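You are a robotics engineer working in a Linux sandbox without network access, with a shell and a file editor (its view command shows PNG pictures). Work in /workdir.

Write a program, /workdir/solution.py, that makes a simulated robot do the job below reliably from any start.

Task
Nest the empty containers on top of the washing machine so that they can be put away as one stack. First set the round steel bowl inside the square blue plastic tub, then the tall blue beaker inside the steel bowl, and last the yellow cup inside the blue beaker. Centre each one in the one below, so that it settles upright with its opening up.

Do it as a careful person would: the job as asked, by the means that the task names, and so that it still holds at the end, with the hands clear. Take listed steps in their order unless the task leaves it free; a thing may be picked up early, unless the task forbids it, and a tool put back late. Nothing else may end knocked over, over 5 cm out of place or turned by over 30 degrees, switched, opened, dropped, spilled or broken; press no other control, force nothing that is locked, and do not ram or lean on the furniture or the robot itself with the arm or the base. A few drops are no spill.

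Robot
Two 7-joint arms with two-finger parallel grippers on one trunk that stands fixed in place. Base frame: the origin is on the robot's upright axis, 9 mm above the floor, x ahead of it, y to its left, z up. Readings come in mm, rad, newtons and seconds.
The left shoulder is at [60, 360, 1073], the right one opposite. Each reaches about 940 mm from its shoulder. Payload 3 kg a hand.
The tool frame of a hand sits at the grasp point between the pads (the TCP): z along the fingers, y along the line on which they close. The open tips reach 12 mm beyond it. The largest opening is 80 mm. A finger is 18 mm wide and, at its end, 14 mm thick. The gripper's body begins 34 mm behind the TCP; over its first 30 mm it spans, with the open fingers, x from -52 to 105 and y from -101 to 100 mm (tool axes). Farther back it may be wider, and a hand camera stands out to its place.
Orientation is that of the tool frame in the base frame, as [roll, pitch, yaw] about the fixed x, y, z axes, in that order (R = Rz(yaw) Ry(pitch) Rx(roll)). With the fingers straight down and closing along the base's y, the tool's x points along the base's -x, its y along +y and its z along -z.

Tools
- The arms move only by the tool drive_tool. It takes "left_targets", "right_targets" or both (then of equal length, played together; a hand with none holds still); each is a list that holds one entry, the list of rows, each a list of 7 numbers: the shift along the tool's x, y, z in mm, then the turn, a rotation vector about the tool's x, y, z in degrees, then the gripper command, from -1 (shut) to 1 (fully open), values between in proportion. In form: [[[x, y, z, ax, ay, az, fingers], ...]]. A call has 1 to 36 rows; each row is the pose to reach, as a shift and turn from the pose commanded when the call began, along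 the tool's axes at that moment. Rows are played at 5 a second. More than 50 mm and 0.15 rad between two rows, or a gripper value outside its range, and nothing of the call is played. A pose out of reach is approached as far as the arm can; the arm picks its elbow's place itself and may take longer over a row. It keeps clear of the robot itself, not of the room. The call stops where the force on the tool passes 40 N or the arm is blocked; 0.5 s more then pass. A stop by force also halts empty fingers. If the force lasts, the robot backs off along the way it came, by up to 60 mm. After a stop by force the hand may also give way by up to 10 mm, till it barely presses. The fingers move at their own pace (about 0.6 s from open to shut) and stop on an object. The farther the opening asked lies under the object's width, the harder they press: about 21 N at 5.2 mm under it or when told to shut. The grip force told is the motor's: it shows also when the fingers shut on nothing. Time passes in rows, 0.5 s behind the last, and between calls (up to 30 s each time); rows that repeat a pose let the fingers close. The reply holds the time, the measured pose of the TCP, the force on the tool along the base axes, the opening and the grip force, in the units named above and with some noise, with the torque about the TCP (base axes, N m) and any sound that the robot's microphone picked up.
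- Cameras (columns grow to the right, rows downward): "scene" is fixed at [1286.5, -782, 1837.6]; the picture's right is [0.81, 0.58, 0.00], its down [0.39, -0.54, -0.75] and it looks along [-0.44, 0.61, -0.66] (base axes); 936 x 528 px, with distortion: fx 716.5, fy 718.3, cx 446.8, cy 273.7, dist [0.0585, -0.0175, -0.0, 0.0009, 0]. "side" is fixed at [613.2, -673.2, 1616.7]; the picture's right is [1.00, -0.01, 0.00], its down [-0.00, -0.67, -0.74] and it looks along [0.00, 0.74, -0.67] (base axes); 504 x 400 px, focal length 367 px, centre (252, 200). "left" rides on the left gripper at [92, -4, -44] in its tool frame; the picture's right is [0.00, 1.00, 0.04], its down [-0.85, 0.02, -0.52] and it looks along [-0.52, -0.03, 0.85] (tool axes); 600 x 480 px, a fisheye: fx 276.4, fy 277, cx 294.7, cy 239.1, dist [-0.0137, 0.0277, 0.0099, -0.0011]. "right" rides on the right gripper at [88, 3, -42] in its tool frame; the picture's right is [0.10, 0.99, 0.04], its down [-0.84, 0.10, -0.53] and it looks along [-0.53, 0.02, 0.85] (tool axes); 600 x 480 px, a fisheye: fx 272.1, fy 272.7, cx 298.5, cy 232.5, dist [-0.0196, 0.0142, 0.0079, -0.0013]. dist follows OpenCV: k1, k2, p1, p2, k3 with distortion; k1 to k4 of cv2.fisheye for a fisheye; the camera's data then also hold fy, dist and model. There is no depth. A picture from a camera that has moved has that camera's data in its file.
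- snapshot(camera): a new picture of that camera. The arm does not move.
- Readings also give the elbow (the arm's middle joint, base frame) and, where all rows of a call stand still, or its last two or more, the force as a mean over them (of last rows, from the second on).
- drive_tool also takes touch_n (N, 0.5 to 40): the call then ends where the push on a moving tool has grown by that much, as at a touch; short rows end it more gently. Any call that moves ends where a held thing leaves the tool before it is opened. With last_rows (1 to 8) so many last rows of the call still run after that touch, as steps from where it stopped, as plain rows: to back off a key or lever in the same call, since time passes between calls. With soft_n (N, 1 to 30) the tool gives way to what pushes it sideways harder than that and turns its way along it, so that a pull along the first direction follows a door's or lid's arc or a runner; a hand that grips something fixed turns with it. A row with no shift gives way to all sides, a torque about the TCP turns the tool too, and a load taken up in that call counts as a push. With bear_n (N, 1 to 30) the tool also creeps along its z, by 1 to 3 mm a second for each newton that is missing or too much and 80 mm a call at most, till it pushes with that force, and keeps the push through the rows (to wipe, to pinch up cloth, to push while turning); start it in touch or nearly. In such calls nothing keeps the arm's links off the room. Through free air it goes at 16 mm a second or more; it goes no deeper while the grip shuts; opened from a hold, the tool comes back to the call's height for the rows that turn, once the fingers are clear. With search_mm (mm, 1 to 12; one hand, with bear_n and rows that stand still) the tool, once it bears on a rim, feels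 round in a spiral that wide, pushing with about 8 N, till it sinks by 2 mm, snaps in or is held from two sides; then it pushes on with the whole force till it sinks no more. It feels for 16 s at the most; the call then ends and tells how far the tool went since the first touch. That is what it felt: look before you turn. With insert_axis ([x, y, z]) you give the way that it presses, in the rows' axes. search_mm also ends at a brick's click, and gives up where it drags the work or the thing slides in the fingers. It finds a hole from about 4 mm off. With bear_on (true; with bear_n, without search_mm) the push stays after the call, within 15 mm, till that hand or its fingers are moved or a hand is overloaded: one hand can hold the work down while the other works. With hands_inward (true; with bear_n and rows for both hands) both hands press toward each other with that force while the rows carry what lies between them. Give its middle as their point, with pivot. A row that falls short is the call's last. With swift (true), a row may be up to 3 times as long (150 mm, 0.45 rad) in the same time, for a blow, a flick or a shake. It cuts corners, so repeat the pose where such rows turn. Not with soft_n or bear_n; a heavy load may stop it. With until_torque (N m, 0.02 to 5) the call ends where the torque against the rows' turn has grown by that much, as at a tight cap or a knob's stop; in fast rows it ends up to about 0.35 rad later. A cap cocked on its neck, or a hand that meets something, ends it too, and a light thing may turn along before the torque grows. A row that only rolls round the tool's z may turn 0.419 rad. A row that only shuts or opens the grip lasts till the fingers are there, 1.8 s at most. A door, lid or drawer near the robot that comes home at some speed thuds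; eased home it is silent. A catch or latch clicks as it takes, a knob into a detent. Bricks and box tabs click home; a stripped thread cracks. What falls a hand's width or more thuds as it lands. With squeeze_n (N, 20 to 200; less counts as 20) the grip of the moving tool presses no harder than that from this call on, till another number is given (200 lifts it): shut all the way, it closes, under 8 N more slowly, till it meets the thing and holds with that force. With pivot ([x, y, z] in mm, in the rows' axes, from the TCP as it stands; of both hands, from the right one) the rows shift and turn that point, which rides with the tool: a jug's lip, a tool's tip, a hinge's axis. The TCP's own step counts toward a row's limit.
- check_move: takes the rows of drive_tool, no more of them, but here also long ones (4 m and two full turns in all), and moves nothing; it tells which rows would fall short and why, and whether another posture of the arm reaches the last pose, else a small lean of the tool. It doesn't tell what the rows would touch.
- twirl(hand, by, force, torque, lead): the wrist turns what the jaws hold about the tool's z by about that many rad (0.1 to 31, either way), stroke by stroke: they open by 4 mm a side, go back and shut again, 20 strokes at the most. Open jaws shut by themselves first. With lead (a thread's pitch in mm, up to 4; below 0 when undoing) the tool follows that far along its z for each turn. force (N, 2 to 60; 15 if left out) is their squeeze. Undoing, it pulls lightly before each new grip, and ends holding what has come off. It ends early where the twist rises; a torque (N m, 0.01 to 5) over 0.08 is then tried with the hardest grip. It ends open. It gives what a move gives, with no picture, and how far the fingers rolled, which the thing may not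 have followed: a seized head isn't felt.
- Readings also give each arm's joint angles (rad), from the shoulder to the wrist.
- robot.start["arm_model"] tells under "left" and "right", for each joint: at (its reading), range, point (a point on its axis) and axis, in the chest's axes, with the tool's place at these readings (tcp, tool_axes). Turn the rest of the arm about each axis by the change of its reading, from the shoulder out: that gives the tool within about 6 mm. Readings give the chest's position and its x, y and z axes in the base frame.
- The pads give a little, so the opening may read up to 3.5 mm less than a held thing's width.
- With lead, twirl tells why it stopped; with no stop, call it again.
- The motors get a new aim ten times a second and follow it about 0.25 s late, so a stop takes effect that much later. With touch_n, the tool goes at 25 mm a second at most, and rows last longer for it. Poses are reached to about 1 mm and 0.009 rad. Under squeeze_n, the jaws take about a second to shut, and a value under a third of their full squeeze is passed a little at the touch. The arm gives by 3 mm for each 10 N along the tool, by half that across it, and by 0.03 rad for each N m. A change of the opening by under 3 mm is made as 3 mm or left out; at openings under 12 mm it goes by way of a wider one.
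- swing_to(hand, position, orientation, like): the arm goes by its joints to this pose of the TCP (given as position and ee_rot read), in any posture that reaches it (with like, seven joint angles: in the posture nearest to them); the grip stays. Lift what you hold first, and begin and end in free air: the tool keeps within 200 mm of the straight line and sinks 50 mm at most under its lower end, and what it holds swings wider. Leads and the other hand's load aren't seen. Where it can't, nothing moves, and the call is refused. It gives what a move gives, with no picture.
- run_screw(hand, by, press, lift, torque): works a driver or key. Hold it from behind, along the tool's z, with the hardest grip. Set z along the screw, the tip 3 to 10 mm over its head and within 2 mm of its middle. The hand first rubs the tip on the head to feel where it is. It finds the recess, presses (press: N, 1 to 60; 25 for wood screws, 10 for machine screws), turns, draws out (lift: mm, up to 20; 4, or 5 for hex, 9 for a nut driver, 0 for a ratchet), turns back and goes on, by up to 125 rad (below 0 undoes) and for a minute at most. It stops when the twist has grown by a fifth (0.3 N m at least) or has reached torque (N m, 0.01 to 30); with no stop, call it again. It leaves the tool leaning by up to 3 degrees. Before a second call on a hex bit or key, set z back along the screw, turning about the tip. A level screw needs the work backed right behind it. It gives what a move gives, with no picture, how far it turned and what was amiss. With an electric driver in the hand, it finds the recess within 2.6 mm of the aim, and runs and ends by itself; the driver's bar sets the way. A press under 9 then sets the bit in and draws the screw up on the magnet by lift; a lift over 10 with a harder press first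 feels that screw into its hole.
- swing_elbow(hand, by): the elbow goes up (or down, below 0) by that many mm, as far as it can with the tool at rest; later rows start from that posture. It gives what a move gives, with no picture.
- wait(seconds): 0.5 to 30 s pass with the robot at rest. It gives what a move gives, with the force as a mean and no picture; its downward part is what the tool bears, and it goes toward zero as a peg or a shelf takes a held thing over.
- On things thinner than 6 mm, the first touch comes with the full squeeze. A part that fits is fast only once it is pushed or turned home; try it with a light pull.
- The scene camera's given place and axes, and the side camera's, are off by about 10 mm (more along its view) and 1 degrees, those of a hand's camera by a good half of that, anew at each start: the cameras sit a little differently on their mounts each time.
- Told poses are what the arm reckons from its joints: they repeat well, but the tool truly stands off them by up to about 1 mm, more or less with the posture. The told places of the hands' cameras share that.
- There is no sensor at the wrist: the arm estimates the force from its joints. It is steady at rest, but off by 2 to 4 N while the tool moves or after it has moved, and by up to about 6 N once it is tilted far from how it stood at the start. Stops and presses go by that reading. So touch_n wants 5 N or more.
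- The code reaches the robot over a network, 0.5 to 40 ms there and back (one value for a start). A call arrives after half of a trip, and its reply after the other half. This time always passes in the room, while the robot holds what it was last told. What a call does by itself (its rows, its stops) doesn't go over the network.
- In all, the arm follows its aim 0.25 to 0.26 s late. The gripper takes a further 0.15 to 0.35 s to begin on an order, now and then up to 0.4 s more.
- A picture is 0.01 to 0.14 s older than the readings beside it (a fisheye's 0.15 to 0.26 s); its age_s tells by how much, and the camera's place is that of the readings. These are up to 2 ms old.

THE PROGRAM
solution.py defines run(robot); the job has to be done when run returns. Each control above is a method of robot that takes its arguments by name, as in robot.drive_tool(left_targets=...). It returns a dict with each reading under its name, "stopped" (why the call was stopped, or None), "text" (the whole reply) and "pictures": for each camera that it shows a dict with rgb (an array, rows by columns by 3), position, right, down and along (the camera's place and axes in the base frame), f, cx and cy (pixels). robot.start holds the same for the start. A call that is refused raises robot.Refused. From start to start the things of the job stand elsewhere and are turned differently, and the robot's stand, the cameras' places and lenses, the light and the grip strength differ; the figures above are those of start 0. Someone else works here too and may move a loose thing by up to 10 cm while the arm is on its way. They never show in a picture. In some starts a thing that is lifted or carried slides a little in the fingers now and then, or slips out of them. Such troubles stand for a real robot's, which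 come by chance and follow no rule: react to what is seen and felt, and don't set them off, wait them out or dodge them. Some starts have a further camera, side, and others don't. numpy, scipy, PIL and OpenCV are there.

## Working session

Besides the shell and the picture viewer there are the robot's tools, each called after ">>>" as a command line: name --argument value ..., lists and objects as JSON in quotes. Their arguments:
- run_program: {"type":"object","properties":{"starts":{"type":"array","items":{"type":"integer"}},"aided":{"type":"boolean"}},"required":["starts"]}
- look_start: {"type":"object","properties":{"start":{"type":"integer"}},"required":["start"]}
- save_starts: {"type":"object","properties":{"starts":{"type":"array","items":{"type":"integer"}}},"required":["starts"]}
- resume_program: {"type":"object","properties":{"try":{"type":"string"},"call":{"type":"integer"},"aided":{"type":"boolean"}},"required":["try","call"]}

Start 0 reads:
t: 0.0
left_position: [574.9, 254.6, 1207.1]
left_ee_rot: [3.141, 0.0, 3.141]
left_force: [0.0, 0.0, 0.0]
left_torque: [0.0, 0.0, 0.0]
left_gripper_width: 79.9
left_finger_force: 0.1
left_joint angles: [0.103, -0.117, 0.093, 1.855, 0.01, 1.403, 0.194]
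left_elbow: [104.0, 348.0, 1396.0]
right_position: [620.0, -182.9, 1237.6]
right_ee_rot: [-3.14, 0.0, 3.14]
right_force: [0.0, 0.0, 0.0]
right_torque: [0.0, 0.0, 0.0]
right_gripper_width: 79.9
right_finger_force: 0.0
right_joint angles: [0.216, 0.094, 0.096, 1.522, -0.01, 1.525, 0.314]
right_elbow: [167.0, -328.0, 1380.1]
chest position: [0.1, 0.2, 1073.3]
chest axes: [[1.0, 0.0002, 0.0], [-0.0002, 1.0, 0.0], [0.0, 0.0, 1.0]]
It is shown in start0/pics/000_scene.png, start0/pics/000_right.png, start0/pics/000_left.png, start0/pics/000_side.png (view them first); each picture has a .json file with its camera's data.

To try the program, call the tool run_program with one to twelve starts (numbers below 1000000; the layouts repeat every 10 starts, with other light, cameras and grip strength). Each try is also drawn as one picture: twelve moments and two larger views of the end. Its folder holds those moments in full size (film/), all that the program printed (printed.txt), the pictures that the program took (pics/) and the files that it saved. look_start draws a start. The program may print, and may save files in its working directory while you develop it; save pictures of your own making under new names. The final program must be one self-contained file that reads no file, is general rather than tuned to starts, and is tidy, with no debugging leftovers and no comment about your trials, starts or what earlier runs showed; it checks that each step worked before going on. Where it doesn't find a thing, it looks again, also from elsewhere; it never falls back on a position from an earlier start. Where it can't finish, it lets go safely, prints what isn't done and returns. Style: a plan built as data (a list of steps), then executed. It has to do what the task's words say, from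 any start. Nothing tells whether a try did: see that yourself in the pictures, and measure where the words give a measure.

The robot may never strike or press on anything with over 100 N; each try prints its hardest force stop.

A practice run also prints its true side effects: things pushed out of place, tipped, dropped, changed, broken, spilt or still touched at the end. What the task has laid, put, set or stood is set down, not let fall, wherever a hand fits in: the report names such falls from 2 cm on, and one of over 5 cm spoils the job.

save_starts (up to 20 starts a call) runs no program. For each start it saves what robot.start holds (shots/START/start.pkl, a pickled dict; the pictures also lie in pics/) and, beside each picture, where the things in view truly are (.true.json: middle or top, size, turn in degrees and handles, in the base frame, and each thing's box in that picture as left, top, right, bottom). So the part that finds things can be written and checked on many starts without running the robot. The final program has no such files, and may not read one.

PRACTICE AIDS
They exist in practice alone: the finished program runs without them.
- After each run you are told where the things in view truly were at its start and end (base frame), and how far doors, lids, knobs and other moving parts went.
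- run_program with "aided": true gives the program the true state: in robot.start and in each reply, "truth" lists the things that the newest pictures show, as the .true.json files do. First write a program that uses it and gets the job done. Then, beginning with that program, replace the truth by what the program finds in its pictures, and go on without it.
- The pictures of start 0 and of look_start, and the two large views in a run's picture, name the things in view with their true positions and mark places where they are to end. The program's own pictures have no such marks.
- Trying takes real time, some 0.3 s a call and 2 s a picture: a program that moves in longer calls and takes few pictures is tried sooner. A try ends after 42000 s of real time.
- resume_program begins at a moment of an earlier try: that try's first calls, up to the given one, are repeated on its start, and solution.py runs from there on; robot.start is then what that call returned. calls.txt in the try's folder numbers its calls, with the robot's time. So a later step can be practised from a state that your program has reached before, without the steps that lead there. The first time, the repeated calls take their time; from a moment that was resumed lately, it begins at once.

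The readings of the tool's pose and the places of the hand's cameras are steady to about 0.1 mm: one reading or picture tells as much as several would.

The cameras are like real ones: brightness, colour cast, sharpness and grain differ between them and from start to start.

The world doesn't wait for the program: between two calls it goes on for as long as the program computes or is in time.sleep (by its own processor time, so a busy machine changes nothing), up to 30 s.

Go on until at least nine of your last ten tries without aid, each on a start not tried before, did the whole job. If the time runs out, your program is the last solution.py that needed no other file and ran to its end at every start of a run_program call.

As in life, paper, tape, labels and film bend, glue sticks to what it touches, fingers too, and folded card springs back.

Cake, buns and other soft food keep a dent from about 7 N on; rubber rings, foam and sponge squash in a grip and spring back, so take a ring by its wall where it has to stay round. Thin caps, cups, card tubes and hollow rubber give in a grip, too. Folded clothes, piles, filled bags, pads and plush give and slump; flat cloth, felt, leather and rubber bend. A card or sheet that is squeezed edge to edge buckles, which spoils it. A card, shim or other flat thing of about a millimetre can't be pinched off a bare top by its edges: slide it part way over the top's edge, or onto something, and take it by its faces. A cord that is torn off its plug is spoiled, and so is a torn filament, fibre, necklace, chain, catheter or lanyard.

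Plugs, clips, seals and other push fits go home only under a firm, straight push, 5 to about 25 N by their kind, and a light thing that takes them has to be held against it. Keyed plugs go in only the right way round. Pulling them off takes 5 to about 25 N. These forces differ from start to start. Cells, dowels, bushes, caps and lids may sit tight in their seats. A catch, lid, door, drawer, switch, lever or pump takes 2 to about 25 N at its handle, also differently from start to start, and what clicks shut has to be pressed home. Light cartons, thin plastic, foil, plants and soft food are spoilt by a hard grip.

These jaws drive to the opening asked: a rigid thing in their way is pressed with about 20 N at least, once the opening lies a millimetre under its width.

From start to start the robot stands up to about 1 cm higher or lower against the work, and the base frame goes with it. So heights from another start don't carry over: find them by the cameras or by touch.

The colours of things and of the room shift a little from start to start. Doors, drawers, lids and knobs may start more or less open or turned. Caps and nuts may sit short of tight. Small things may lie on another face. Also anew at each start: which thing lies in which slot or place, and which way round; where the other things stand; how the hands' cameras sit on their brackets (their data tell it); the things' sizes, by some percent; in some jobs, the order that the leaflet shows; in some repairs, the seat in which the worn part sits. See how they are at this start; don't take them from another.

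```bash
cd /workdir; ls -laR . | head -50; cat start0/pics/*.json; nproc; python3 -c "import cv2,scipy,numpy;print(cv2.__version__,scipy.__version__,numpy.__version__)"
```

```text
.:
total 16
drwxr-xr-x  4 agent agent 4096 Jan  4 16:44 .
drwxr-xr-x 22 root  root  4096 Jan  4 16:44 ..
drwxr-xr-x  2 agent agent 4096 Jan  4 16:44 pics
drwxr-xr-x  3 agent agent 4096 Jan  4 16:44 start0

./pics:
total 8
drwxr-xr-x 2 agent agent 4096 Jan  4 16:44 .
drwxr-xr-x 4 agent agent 4096 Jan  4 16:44 ..

./start0:
total 12
drwxr-xr-x 3 agent agent 4096 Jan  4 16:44 .
drwxr-xr-x 4 agent agent 4096 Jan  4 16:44 ..
drwxr-xr-x 2 agent agent 4096 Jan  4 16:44 pics

./start0/pics:
total 1796
drwxr-xr-x 2 agent agent   4096 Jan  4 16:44 .
drwxr-xr-x 3 agent agent   4096 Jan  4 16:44 ..
-rw-r--r-- 1 agent agent    272 Jan  1  1970 000_left.json
-rw-r--r-- 1 agent agent 401942 Jan  1  1970 000_left.png
-rw-r--r-- 1 agent agent    274 Jan  1  1970 000_right.json
-rw-r--r-- 1 agent agent 447171 Jan  1  1970 000_right.png
-rw-r--r-- 1 agent agent    272 Jan  1  1970 000_scene.json
-rw-r--r-- 1 agent agent 650877 Jan  1  1970 000_scene.png
-rw-r--r-- 1 agent agent    192 Jan  1  1970 000_side.json
-rw-r--r-- 1 agent agent 305016 Jan  1  1970 000_side.png
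{"position": [483.3, 251.3, 1251.7], "right": [-0.0004, 0.9994, -0.0354], "down": [0.8545, 0.0188, 0.5192], "along": [0.5195, -0.03, -0.854], "f": 276.4, "cx": 294.7, "cy": 239.1, "fy": 277.0, "dist": [-0.0137, 0.0277, 0.0099, -0.0011], "model": "fisheye", "age_s": 0.204}{"position": [532.5, -180.5, 1280.6], "right": [-0.0951, 0.9947, -0.0391], "down": [0.843, 0.1014, 0.5284], "along": [0.5295, 0.0173, -0.8482], "f": 272.1, "cx": 298.5, "cy": 232.5, "fy": 272.7, "dist": [-0.0196, 0.0142, 0.0079, -0.0013], "model": "fisheye", "age_s": 0.192}{"position": [1286.5, -782.0, 1837.6], "right": [0.8134, 0.5816, 0.0], "down": [0.3855, -0.5392, -0.7488], "along": [-0.4355, 0.6091, -0.6628], "f": 716.5, "cx": 446.8, "cy": 273.7, "fy": 718.3, "dist": [0.0585, -0.0175, -0.0, 0.0009, 0], "model": "radial", "age_s": 0.02}{"position": [613.2, -673.2, 1616.7], "right": [1.0, -0.0054, 0.0], "down": [-0.0036, -0.6728, -0.7398], "along": [0.004, 0.7398, -0.6728], "f": 367.0, "cx": 252.0, "cy": 200.0, "age_s": 0.02}2
4.12.0 1.16.1 2.3.5
```

View /workdir/start0/pics/000_scene.png

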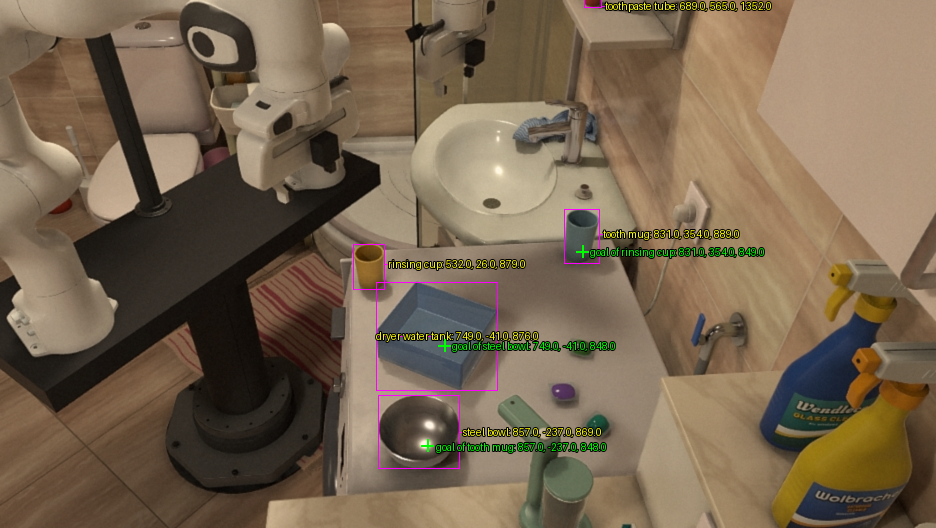

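View /workdir/start0/pics/000_right.png

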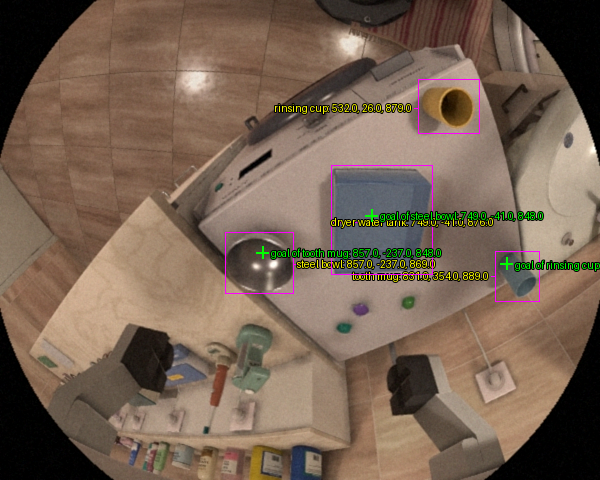

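View /workdir/start0/pics/000_left.png

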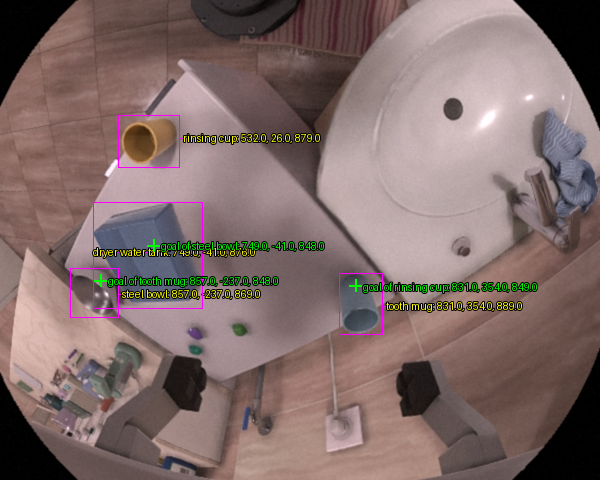

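View /workdir/start0/pics/000_side.png

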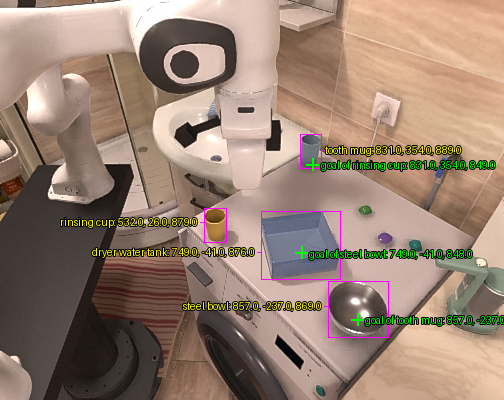

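>>> save_starts --starts '[0,1,2,3,4,5,6,7,8,9,10,11,12,13,14,15,16,17,18,19]'

```text
shots/0: start.pkl, pics/000_scene.true.json, pics/000_right.true.json, pics/000_left.true.json, pics/000_side.true.json
shots/1: start.pkl, pics/000_scene.true.json, pics/000_right.true.json, pics/000_left.true.json, pics/000_side.true.json
shots/2: start.pkl, pics/000_scene.true.json, pics/000_right.true.json, pics/000_left.true.json, pics/000_side.true.json
shots/3: start.pkl, pics/000_scene.true.json, pics/000_right.true.json, pics/000_left.true.json, pics/000_side.true.json
shots/4: start.pkl, pics/000_scene.true.json, pics/000_right.true.json, pics/000_left.true.json, pics/000_side.true.json
shots/5: start.pkl, pics/000_scene.true.json, pics/000_right.true.json, pics/000_left.true.json, pics/000_side.true.json
shots/6: start.pkl, pics/000_scene.true.json, pics/000_right.true.json, pics/000_left.true.json, pics/000_side.true.json
shots/7: start.pkl, pics/000_scene.true.json, pics/000_right.true.json, pics/000_left.true.json, pics/000_side.true.json
shots/8: start.pkl, pics/000_scene.true.json, pics/000_right.true.json, pics/000_left.true.json, pics/000_side.true.json
shots/9: start.pkl, pics/000_scene.true.json, pics/000_right.true.json, pics/000_left.true.json, pics/000_side.true.json
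shots/10: start.pkl, pics/000_scene.true.json, pics/000_right.true.json, pics/000_left.true.json, pics/000_side.true.json
shots/11: start.pkl, pics/000_scene.true.json, pics/000_right.true.json, pics/000_left.true.json, pics/000_side.true.json
shots/12: start.pkl, pics/000_scene.true.json, pics/000_right.true.json, pics/000_left.true.json, pics/000_side.true.json
shots/13: start.pkl, pics/000_scene.true.json, pics/000_right.true.json, pics/000_left.true.json, pics/000_side.true.json
shots/14: start.pkl, pics/000_scene.true.json, pics/000_right.true.json, pics/000_left.true.json, pics/000_side.true.json
shots/15: start.pkl, pics/000_scene.true.json, pics/000_right.true.json, pics/000_left.true.json, pics/000_side.true.json
shots/16: start.pkl, pics/000_scene.true.json, pics/000_right.true.json, pics/000_left.true.json, pics/000_side.true.json
shots/17: start.pkl, pics/000_scene.true.json, pics/000_right.true.json, pics/000_left.true.json, pics/000_side.true.json
shots/18: start.pkl, pics/000_scene.true.json, pics/000_right.true.json, pics/000_left.true.json, pics/000_side.true.json
shots/19: start.pkl, pics/000_scene.true.json, pics/000_right.true.json, pics/000_left.true.json, pics/000_side.true.json
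```

```bash
cd /workdir; ls shots/0/pics; cat shots/0/pics/000_scene.true.json; echo; cat shots/0/pics/000_right.true.json; python3 -c "
import pickle
d=pickle.load(open('shots/0/start.pkl','rb'))
for k,v in d.items():
    if k=='pictures':
        for c,p in v.items(): print(c,{a:(b if a!='rgb' else b.shape) for a,b in p.items()})
    else: print(k,v)
"
```

```text
000_left.json
000_left.png
000_left.true.json
000_right.json
000_right.png
000_right.true.json
000_scene.json
000_scene.png
000_scene.true.json
000_side.json
000_side.png
000_side.true.json
{"time_s": 0.0, "things": [{"name": "steel bowl", "centre": [857.0, -237.0, 869.0], "size": [128.0, 122.0, 56.0], "yaw": -107.0, "tilt": 0, "foot_top_z": [841.0, 897.0], "box": [378, 395, 459, 468]}, {"name": "dryer cup", "top": [749.0, -41.0, 845.0], "size": [144.0, 164.0], "yaw": 99.0}, {"name": "tooth mug", "centre": [831.0, 354.0, 889.0], "size": [66.0, 63.0, 95.0], "yaw": 77.0, "tilt": 0, "foot_top_z": [841.0, 936.0], "box": [564, 209, 599, 263]}, {"name": "soda bowl", "top": [857.0, -237.0, 845.0], "size": [55.0, 55.0], "yaw": -107.0}, {"name": "rinsing cup", "centre": [532.0, 26.0, 879.0], "size": [60.0, 57.0, 75.0], "yaw": -62.0, "tilt": 0, "foot_top_z": [841.0, 916.0], "box": [353, 244, 384, 289]}, {"name": "tooth mug", "top": [831.0, 354.0, 846.0], "size": [38.0, 38.0], "yaw": 77.0}, {"name": "toothpaste tube", "centre": [689.0, 565.0, 1352.0], "size": [46.0, 32.0, 150.0], "yaw": -48.0, "tilt": 0, "foot_top_z": [1277.0, 1427.0], "box": [584, -1, 601, 7]}, {"name": "dryer water tank", "centre": [749.0, -41.0, 876.0], "size": [150.0, 170.0, 70.0], "yaw": 99.0, "tilt": 0, "foot_top_z": [841.0, 911.0], "box": [376, 282, 497, 390]}]}
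{"time_s": 0.0, "things": [{"name": "steel bowl", "centre": [857.0, -237.0, 869.0], "size": [128.0, 122.0, 56.0], "yaw": -107.0, "tilt": 0, "foot_top_z": [841.0, 897.0], "box": [225, 232, 293, 293]}, {"name": "dryer cup", "top": [749.0, -41.0, 845.0], "size": [144.0, 164.0], "yaw": 99.0}, {"name": "tooth mug", "centre": [831.0, 354.0, 889.0], "size": [66.0, 63.0, 95.0], "yaw": 77.0, "tilt": 0, "foot_top_z": [841.0, 936.0], "box": [495, 251, 539, 301]}, {"name": "soda bowl", "top": [857.0, -237.0, 845.0], "size": [55.0, 55.0], "yaw": -107.0}, {"name": "rinsing cup", "centre": [532.0, 26.0, 879.0], "size": [60.0, 57.0, 75.0], "yaw": -62.0, "tilt": 0, "foot_top_z": [841.0, 916.0], "box": [418, 79, 479, 133]}, {"name": "tooth mug", "top": [831.0, 354.0, 846.0], "size": [38.0, 38.0], "yaw": 77.0}, {"name": "toothpaste tube", "centre": [689.0, 565.0, 1352.0], "size": [46.0, 32.0, 150.0], "yaw": -48.0, "tilt": 0, "foot_top_z": [1277.0, 1427.0]}, {"name": "dryer water tank", "centre": [749.0, -41.0, 876.0], "size": [150.0, 170.0, 70.0], "yaw": 99.0, "tilt": 0, "foot_top_z": [841.0, 911.0], "box": [331, 165, 432, 274]}]}stopped None
text t: 0.0
left_position: [574.9, 254.6, 1207.1]
left_ee_rot: [3.141, 0.0, 3.141]
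left_force: [0.0, 0.0, 0.0]
left_torque: [0.0, 0.0, 0.0]
left_gripper_width: 79.9
left_finger_force: 0.1
left_joint angles: [0.103, -0.117, 0.093, 1.855, 0.01, 1.403, 0.194]
left_elbow: [104.0, 348.0, 1396.0]
right_position: [620.0, -182.9, 1237.6]
right_ee_rot: [-3.14, 0.0, 3.14]
right_force: [0.0, 0.0, 0.0]
right_torque: [0.0, 0.0, 0.0]
right_gripper_width: 79.9
right_finger_force: 0.0
right_joint angles: [0.216, 0.094, 0.096, 1.522, -0.01, 1.525, 0.314]
right_elbow: [167.0, -328.0, 1380.1]
chest position: [0.1, 0.2, 1073.3]
chest axes: [[1.0, 0.0002, 0.0], [-0.0002, 1.0, 0.0], [0.0, 0.0, 1.0]]
t 0.0
left_position [574.9, 254.6, 1207.1]
left_ee_rot [3.141, 0.0, 3.141]
left_force [0.0, 0.0, 0.0]
left_torque [0.0, 0.0, 0.0]
left_gripper_width 79.9
left_finger_force 0.1
left_joint angles [0.103, -0.117, 0.093, 1.855, 0.01, 1.403, 0.194]
left_elbow [104.0, 348.0, 1396.0]
right_position [620.0, -182.9, 1237.6]
right_ee_rot [-3.14, 0.0, 3.14]
right_force [0.0, 0.0, 0.0]
right_torque [0.0, 0.0, 0.0]
right_gripper_width 79.9
right_finger_force 0.0
right_joint angles [0.216, 0.094, 0.096, 1.522, -0.01, 1.525, 0.314]
right_elbow [167.0, -328.0, 1380.1]
chest position [0.1, 0.2, 1073.3]
chest axes [[1.0, 0.0002, 0.0], [-0.0002, 1.0, 0.0], [0.0, 0.0, 1.0]]
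scene {'position': array([1286.5, -782. , 1837.6]), 'right': array([0.8134, 0.5816, 0.    ]), 'down': array([ 0.3855, -0.5392, -0.7488]), 'along': array([-0.4355,  0.6091, -0.6628]), 'f': 716.5, 'cx': 446.8, 'cy': 273.7, 'fy': 718.3, 'dist': array([ 0.0585, -0.0175, -0.    ,  0.0009,  0.    ]), 'model': 'radial', 'age_s': 0.02, 'rgb': (528, 936, 3)}
right {'position': array([ 532.5, -180.5, 1280.6]), 'right': array([-0.0951,  0.9947, -0.0391]), 'down': array([0.843 , 0.1014, 0.5284]), 'along': array([ 0.5295,  0.0173, -0.8482]), 'f': 272.1, 'cx': 298.5, 'cy': 232.5, 'fy': 272.7, 'dist': array([-0.0196,  0.0142,  0.0079, -0.0013]), 'model': 'fisheye', 'age_s': 0.192, 'rgb': (480, 600, 3)}
left {'position': array([ 483.3,  251.3, 1251.7]), 'right': array([-4.000e-04,  9.994e-01, -3.540e-02]), 'down': array([0.8545, 0.0188, 0.5192]), 'along': array([ 0.5195, -0.03  , -0.854 ]), 'f': 276.4, 'cx': 294.7, 'cy': 239.1, 'fy': 277.0, 'dist': array([-0.0137,  0.0277,  0.0099, -0.0011]), 'model': 'fisheye', 'age_s': 0.204, 'rgb': (480, 600, 3)}
side {'position': array([ 613.2, -673.2, 1616.7]), 'right': array([ 1.    , -0.0054,  0.    ]), 'down': array([-0.0036, -0.6728, -0.7398]), 'along': array([ 0.004 ,  0.7398, -0.6728]), 'f': 367.0, 'cx': 252.0, 'cy': 200.0, 'age_s': 0.02, 'rgb': (400, 504, 3)}
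arm_model {'left': {'at': [0.10263, -0.11729, 0.09338, 1.85441, 0.01082, 1.40359, 0.19373], 'range': [[-2.86234, 2.86234], [-1.72788, 1.72788], [-2.86234, 2.86234], [0.10472, 3.03687], [-2.86234, 2.86234], [-0.57596, 3.12414], [-3.64774, 2.07694]], 'point': [[60.0, 360.0, 0.0], [60.0, 360.0, 0.0], [23.2, 363.8, 313.8], [103.6, 347.8, 323.4], [488.5, 271.4, 341.0], [488.5, 271.4, 341.0], [574.8, 254.5, 234.0]], 'axis': [[0.0, 0.0, -1.0], [0.1025, 0.9947, 0.0], [0.1164, -0.012, -0.9931], [0.1941, 0.9809, 0.0109], [-0.9677, 0.1896, 0.1662], [0.1923, 0.9813, 0.0002], [-0.0004, -0.0001, 1.0]], 'slides': [False, False, False, False, False, False, False], 'tcp': [574.9, 254.5, 134.0], 'tool_axes': [[-1.0, -0.0002, -0.0004], [-0.0002, 1.0, 0.0001], [0.0004, 0.0001, -1.0]]}, 'right': {'at': [0.21712, 0.09495, 0.09547, 1.52158, -0.0103, 1.52577, 0.31451], 'range': [[-2.86234, 2.86234], [-1.72788, 1.72788], [-2.86234, 2.86234], [0.10472, 3.03687], [-2.86234, 2.86234], [-0.57596, 3.12414], [-3.64774, 2.07694]], 'point': [[60.0, -360.0, 0.0], [60.0, -360.0, 0.0], [89.3, -353.5, 314.6], [167.4, -328.2, 306.8], [536.2, -209.8, 371.8], [536.2, -209.8, 371.8], [619.9, -182.9, 264.7]], 'axis': [[0.0, 0.0, 1.0], [-0.2155, 0.9765, 0.0], [0.0926, 0.0204, 0.9955], [-0.3072, 0.9516, 0.0091], [0.9505, 0.3073, -0.0454], [-0.3077, 0.9515, -0.0013], [0.0, -0.0013, -1.0]], 'slides': [False, False, False, False, False, False, False], 'tcp': [619.9, -183.0, 164.7], 'tool_axes': [[-1.0, 0.0018, 0.0], [0.0018, 1.0, -0.0013], [0.0, -0.0013, -1.0]]}}
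```

```bash
cd /workdir; cat > tr.py <<'E'
import json,pickle,glob
def truth(s):
    T={}
    for f in glob.glob(f'shots/{s}/pics/*.true.json'):
        for t in json.load(open(f))['things']:
            T[(t['name'],'centre' in t)]=t
    return T
if __name__=='__main__':
  for s in range(20):
    d=pickle.load(open(f'shots/{s}/start.pkl','rb'))
    print(s,list(d['pictures']),d['left_position'],d['right_position'],d['pictures']['scene']['position'])
    for k,t in sorted(truth(s).items()):
        print('   ',t['name'],t.get('centre',t.get('top')),t['size'],t['yaw'],t.get('tilt'),t.get('foot_top_z'))
E
python3 tr.py
python3 -c "
from PIL import Image
for cam,(w,h) in (('scene',(624,352)),('right',(500,400)),('left',(500,400))):
    n=3 if cam=='scene' else 4
    M=Image.new('RGB',(w*n,h*(12//n)))
    for s in range(12):
        M.paste(Image.open(f'shots/{s}/pics/000_{cam}.png').resize((w,h)),((s%n)*w,(s//n)*h))
    M.save(f'pics/m_{cam}.png')
"
```

```text
0 ['scene', 'right', 'left', 'side'] [574.9, 254.6, 1207.1] [620.0, -182.9, 1237.6] [1286.5 -782.  1837.6]
    dryer cup [749.0, -41.0, 845.0] [144.0, 164.0] 99.0 None None
    dryer water tank [749.0, -41.0, 876.0] [150.0, 170.0, 70.0] 99.0 0 [841.0, 911.0]
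    rinsing cup [532.0, 26.0, 879.0] [60.0, 57.0, 75.0] -62.0 0 [841.0, 916.0]
    soda bowl [857.0, -237.0, 845.0] [55.0, 55.0] -107.0 None None
    steel bowl [857.0, -237.0, 869.0] [128.0, 122.0, 56.0] -107.0 0 [841.0, 897.0]
    tooth mug [831.0, 354.0, 846.0] [38.0, 38.0] 77.0 None None
    tooth mug [831.0, 354.0, 889.0] [66.0, 63.0, 95.0] 77.0 0 [841.0, 936.0]
    toothpaste tube [689.0, 565.0, 1352.0] [46.0, 32.0, 150.0] -48.0 0 [1277.0, 1427.0]
1 ['scene', 'right', 'left', 'side'] [522.0, 368.4, 1255.2] [512.1, -49.9, 1189.1] [1080.4 -459.5 1505.8]
    dryer cup [744.0, 154.0, 859.0] [144.0, 164.0] 50.0 None None
    dryer water tank [744.0, 154.0, 890.0] [150.0, 170.0, 70.0] 50.0 0 [855.0, 925.0]
    lip balm jar [470.0, 785.0, 1303.0] [40.0, 40.0, 24.0] -42.0 0 [1291.0, 1315.0]
    lip balm jar lid [470.0, 785.0, 1313.0] [40.0, 40.0, 15.0] -42.0 0 [1305.0, 1320.0]
    rinsing cup [552.0, 157.0, 892.0] [60.0, 57.0, 75.0] -1.0 0 [855.0, 930.0]
    serum pump bottle [525.0, 742.0, 1329.0] [32.0, 32.0, 76.0] -40.0 0 [1291.0, 1367.0]Traceback (most recent call last):
  File "/workdir/tr.py", line 13, in <module>
    print('   ',t['name'],t.get('centre',t.get('top')),t['size'],t['yaw'],t.get('tilt'),t.get('foot_top_z'))
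                                                       ~^^^^^^^^
KeyError: 'size'
```

View /workdir/pics/m_scene.png

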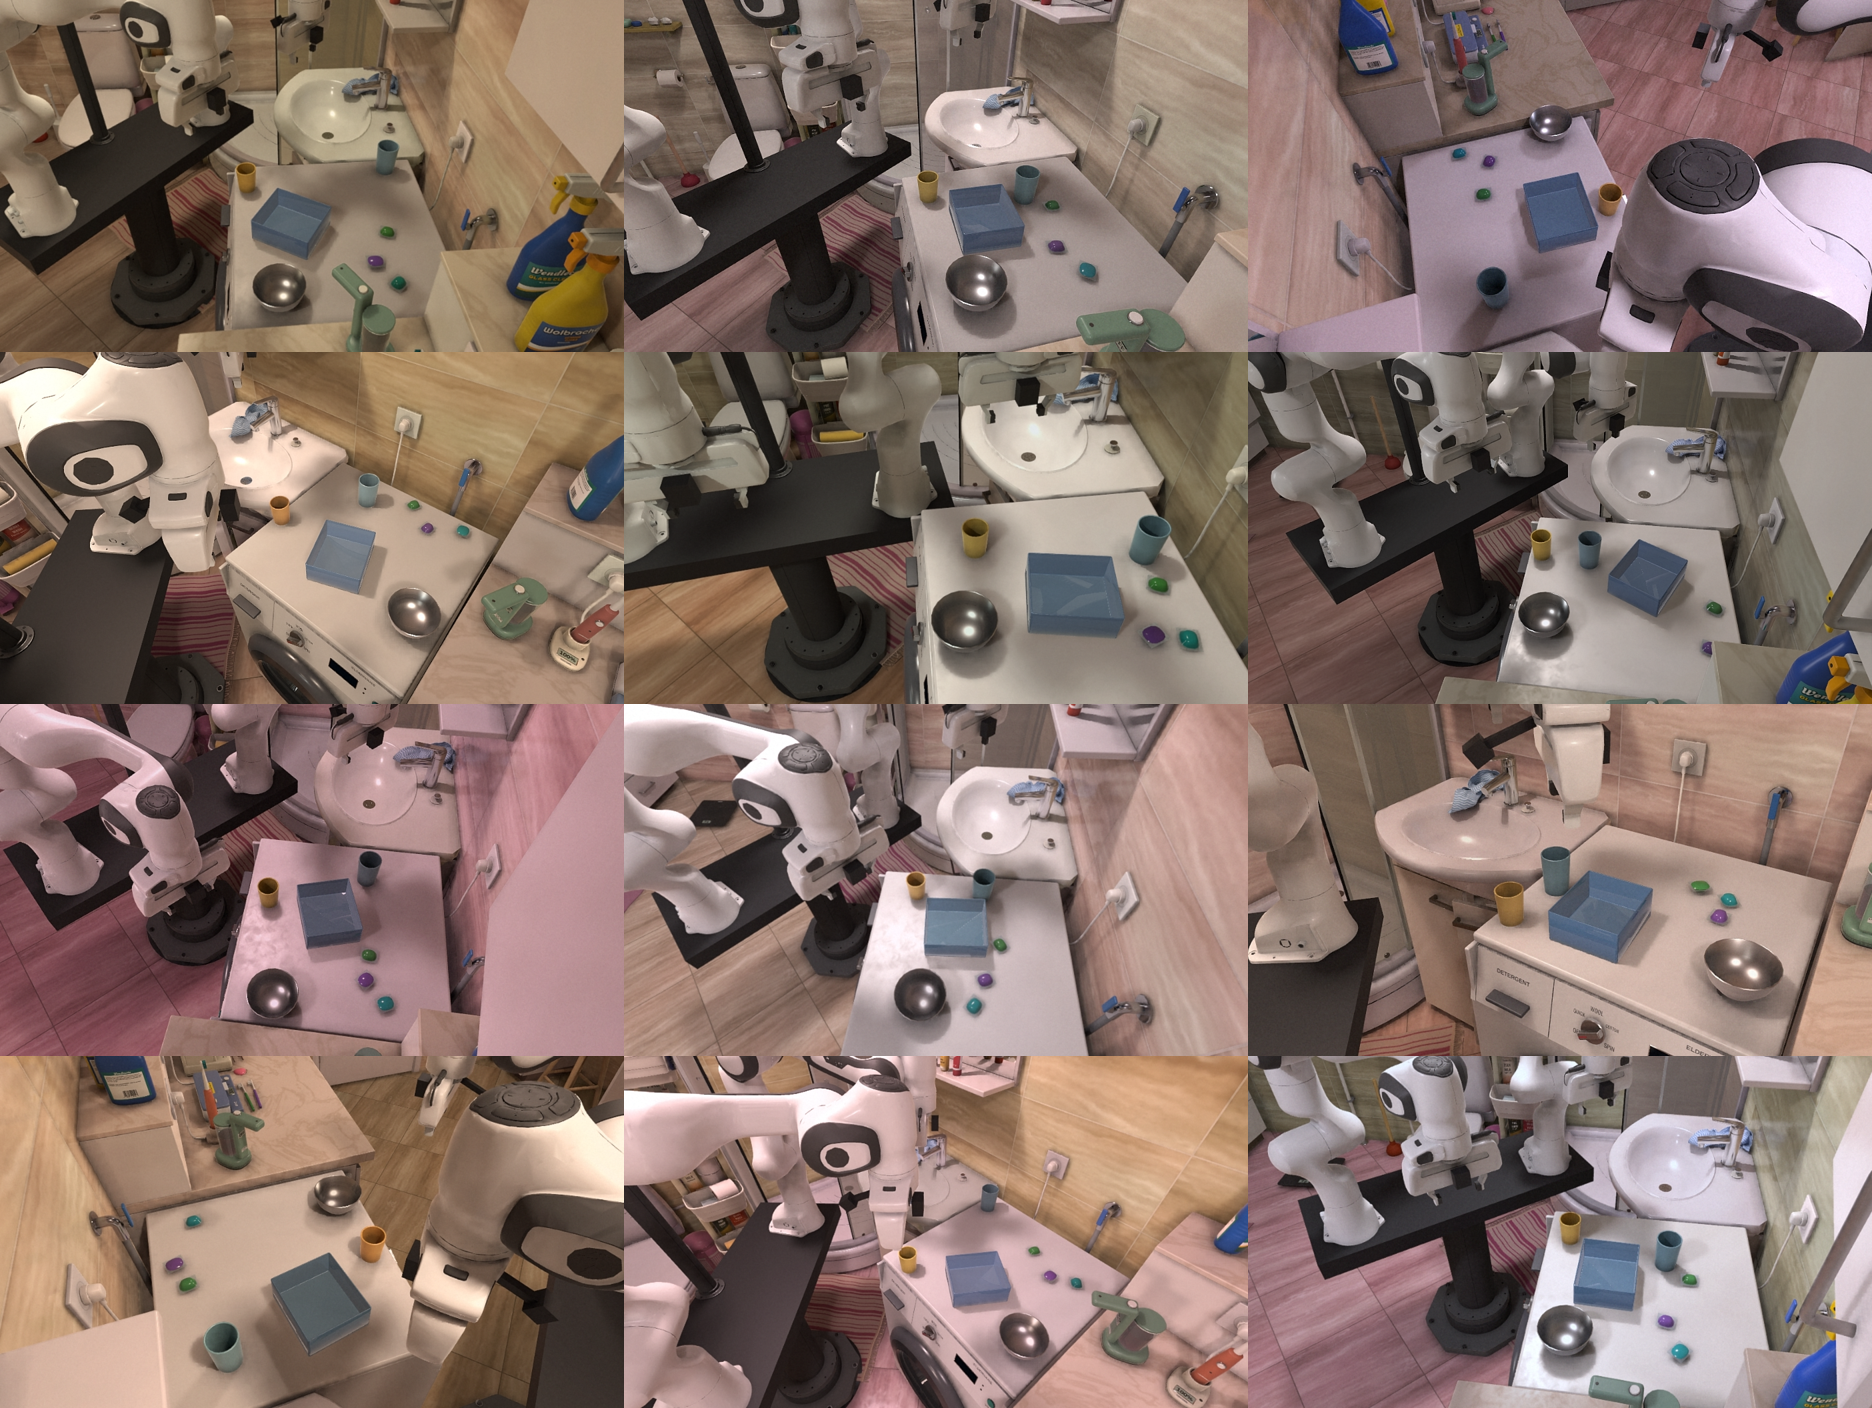

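View /workdir/pics/m_right.png

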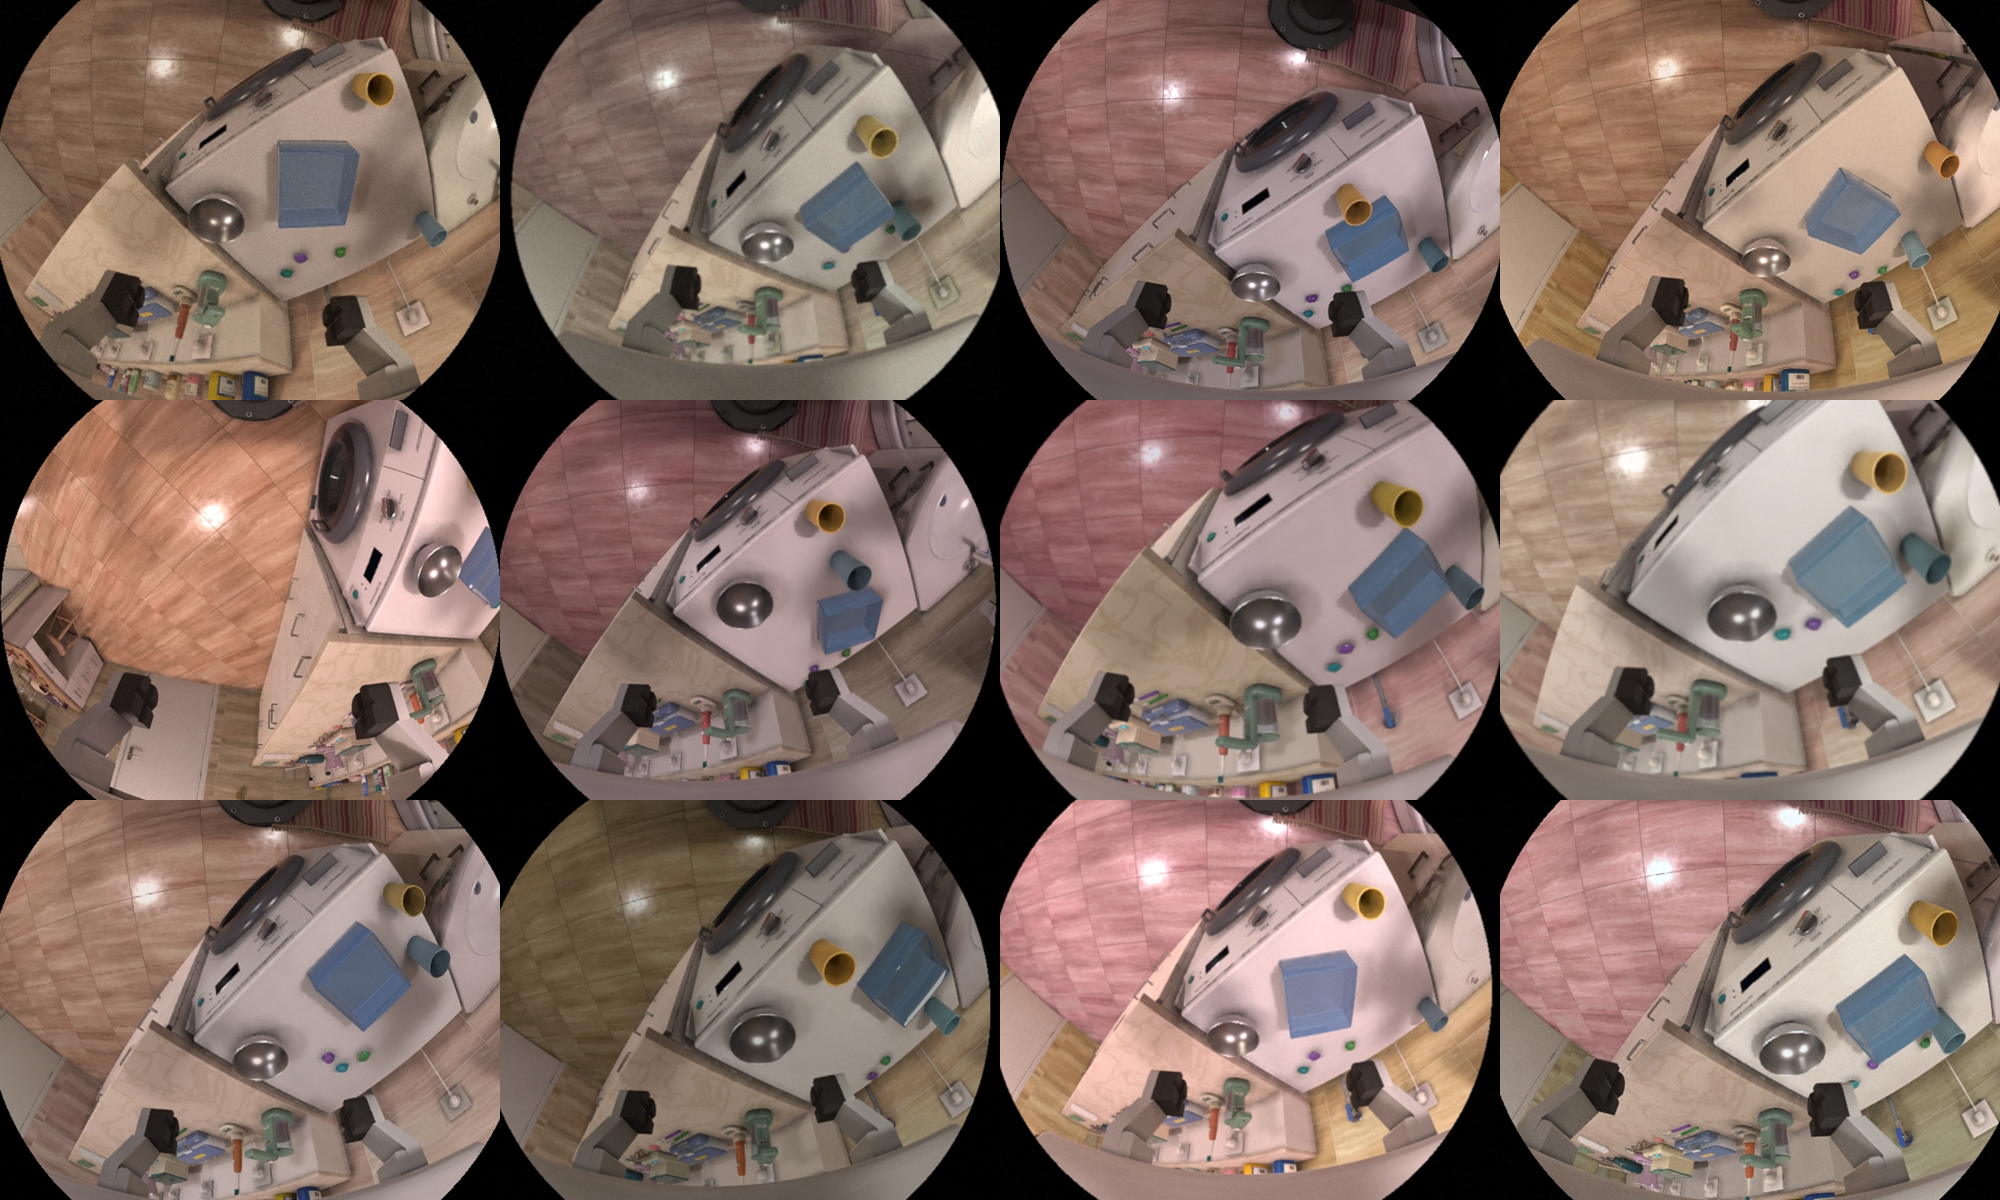

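```bash
cd /workdir; cat > tr.py <<'E'
import json,pickle,glob,sys
N={'steel bowl':'bowl','dryer water tank':'tub','tooth mug':'beaker','rinsing cup':'cup'}
def truth(s):
    T={}
    for f in glob.glob(f'shots/{s}/pics/*.true.json'):
        for t in json.load(open(f))['things']:
            if t['name'] in N and 'centre' in t: T[N[t['name']]]=t
    return T
def start(s): return pickle.load(open(f'shots/{s}/start.pkl','rb'))
if __name__=='__main__':
  for s in range(int(sys.argv[1]),int(sys.argv[2])):
    d=start(s)
    print(s,len(d['pictures']),d['left_position'],d['right_position'],d['pictures']['scene']['position'])
    print('   ',' | '.join(f"{k} {[int(v) for v in t['centre'][:2]]} {[int(v) for v in t['size']]} {int(t['yaw'])} z{int(t['foot_top_z'][0])}" for k,t in sorted(truth(s).items())))
E
python3 tr.py 0 20
```

```text
0 4 [574.9, 254.6, 1207.1] [620.0, -182.9, 1237.6] [1286.5 -782.  1837.6]
    beaker [831, 354] [66, 63, 95] 77 z841 | bowl [857, -237] [128, 122, 56] -107 z841 | cup [532, 26] [60, 57, 75] -62 z841 | tub [749, -41] [150, 170, 70] 99 z841
1 4 [522.0, 368.4, 1255.2] [512.1, -49.9, 1189.1] [1080.4 -459.5 1505.8]
    beaker [771, 326] [66, 63, 95] 66 z855 | bowl [845, -31] [128, 122, 56] 71 z855 | cup [552, 157] [60, 57, 75] -1 z855 | tub [744, 154] [150, 170, 70] 50 z855
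2 4 [531.3, 300.8, 1252.5] [531.6, -270.0, 1203.8] [ 568.9  467.1 1737.4]
    beaker [809, 259] [66, 63, 95] 37 z845 | bowl [905, -259] [128, 122, 56] 41 z845 | cup [655, -72] [60, 57, 75] -130 z845
3 4 [478.2, 426.1, 1256.8] [471.6, -113.3, 1246.4] [ 627.7 -496.1 1681. ]
    beaker [832, 328] [66, 63, 95] -124 z856 | bowl [869, -105] [128, 122, 56] 2 z856 | cup [548, 274] [60, 57, 75] -145 z856
4 4 [376.8, 555.6, 1204.9] [482.6, 47.5, 1191.8] [1065.9  298.2 1677.3]
    beaker [472, 846] [66, 63, 95] 173 z846 | bowl [578, 414] [128, 122, 56] 102 z846 | cup [373, 487] [60, 57, 75] 20 z846 | tub [557, 638] [150, 170, 70] -16 z846
5 4 [610.3, 205.0, 1168.1] [587.8, -191.8, 1226.8] [1339.9 -613.6 1818. ]
    beaker [686, 82] [66, 63, 95] -112 z843 | bowl [765, -159] [128, 122, 56] 30 z843 | cup [568, 4] [60, 57, 75] 24 z843 | tub [856, 134] [150, 170, 70] 12 z843
6 4 [588.3, 332.1, 1229.9] [642.1, -215.6, 1159.5] [1210.7 -405.3 2002.6]
    beaker [717, 295] [66, 63, 95] -148 z850 | bowl [836, -156] [128, 122, 56] -165 z850 | cup [591, 22] [60, 57, 75] -132 z850 | tub [747, 110] [150, 170, 70] -121 z850
7 4 [498.2, 412.6, 1234.8] [589.9, -56.5, 1162.2] [1025.5 -211.1 1704.3]
    beaker [679, 296] [66, 63, 95] -84 z851 | bowl [793, -59] [128, 122, 56] -92 z851 | cup [533, 154] [60, 57, 75] -24 z851 | tub [716, 142] [150, 170, 70] 135 z851
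8 4 [499.2, 307.2, 1246.7] [545.7, -117.7, 1241.8] [ 431.4 -650.6 1483.7]
    beaker [599, 267] [66, 63, 95] 100 z847 | bowl [852, -101] [128, 122, 56] -118 z847 | cup [485, 180] [60, 57, 75] -153 z847
9 4 [421.6, 310.2, 1226.8] [557.8, -174.1, 1171.2] [ 441.6  620.8 1685.5]
    beaker [762, 378] [66, 63, 95] -34 z860 | bowl [757, -124] [128, 122, 56] -88 z860 | cup [608, -5] [60, 57, 75] 7 z860 | tub [650, 192] [150, 170, 70] -123 z860
10 4 [572.5, 278.1, 1168.3] [546.9, -176.5, 1213.5] [ 622.5 -646.8 1649.3]
    beaker [831, 354] [66, 63, 95] 77 z841 | bowl [857, -237] [128, 122, 56] -107 z841 | cup [532, 26] [60, 57, 75] -62 z841 | tub [749, -41] [150, 170, 70] 99 z841
11 4 [413.3, 324.8, 1163.4] [588.0, -142.6, 1170.0] [1410.4 -354.6 1805.8]
    beaker [771, 326] [66, 63, 95] 66 z855 | bowl [845, -31] [128, 122, 56] 71 z855 | cup [552, 157] [60, 57, 75] -1 z855 | tub [744, 154] [150, 170, 70] 50 z855
12 4 [596.8, 264.2, 1214.4] [596.1, -277.3, 1156.1] [ 732.7  467.9 1716. ]
    beaker [809, 259] [66, 63, 95] 37 z845 | bowl [905, -259] [128, 122, 56] 41 z845 | cup [655, -72] [60, 57, 75] -130 z845 | tub [760, 9] [150, 170, 70] -141 z845
13 4 [508.3, 447.4, 1248.1] [622.2, -155.3, 1198.3] [ 903.9 -516.9 1605.1]
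    beaker [832, 328] [66, 63, 95] -124 z856 | bowl [869, -106] [128, 122, 56] 2 z856 | cup [548, 273] [60, 57, 75] -145 z856 | tub [717, 88] [150, 170, 70] 156 z856
14 4 [422.4, 529.0, 1177.4] [527.6, 46.9, 1155.7] [-293.3  548.8 2045.2]
    beaker [472, 846] [66, 63, 95] 173 z846 | bowl [578, 415] [128, 122, 56] 102 z846 | cup [373, 487] [60, 57, 75] 20 z846 | tub [557, 638] [150, 170, 70] -16 z846
15 4 [611.9, 329.3, 1162.2] [598.7, -311.2, 1151.5] [1036.9 -391.  1647.8]
    beaker [686, 82] [66, 63, 95] -112 z843 | bowl [765, -159] [128, 122, 56] 30 z843 | cup [568, 4] [60, 57, 75] 24 z843 | tub [856, 134] [150, 170, 70] 12 z843
16 4 [533.2, 362.5, 1174.7] [473.5, -106.0, 1241.7] [1162.3 -316.9 1610.2]
    beaker [717, 296] [66, 63, 95] -148 z850 | bowl [836, -156] [128, 122, 56] -165 z850 | cup [591, 22] [60, 57, 75] -132 z850 | tub [746, 110] [150, 170, 70] -121 z850
17 4 [451.0, 301.7, 1219.7] [606.3, -50.9, 1203.4] [ 525.1  563.  1658.8]
    beaker [679, 296] [66, 63, 95] -84 z851 | bowl [793, -59] [128, 122, 56] -92 z851 | cup [533, 155] [60, 57, 75] -24 z851 | tub [716, 142] [150, 170, 70] 135 z851
18 4 [522.2, 428.6, 1206.6] [554.4, -118.8, 1221.8] [1463.6 -516.2 2314. ]
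    beaker [599, 267] [66, 63, 95] 100 z847 | bowl [852, -101] [128, 122, 56] -118 z847 | cup [485, 180] [60, 57, 75] -153 z847 | tub [663, 111] [150, 170, 70] -42 z847
19 4 [582.6, 318.3, 1201.3] [472.8, -108.9, 1237.0] [ 850.7 -899.2 1714.2]
    beaker [762, 378] [66, 63, 95] -34 z860 | bowl [757, -124] [128, 122, 56] -88 z860 | cup [608, -4] [60, 57, 75] 7 z860 | tub [650, 193] [150, 170, 70] -123 z860
```

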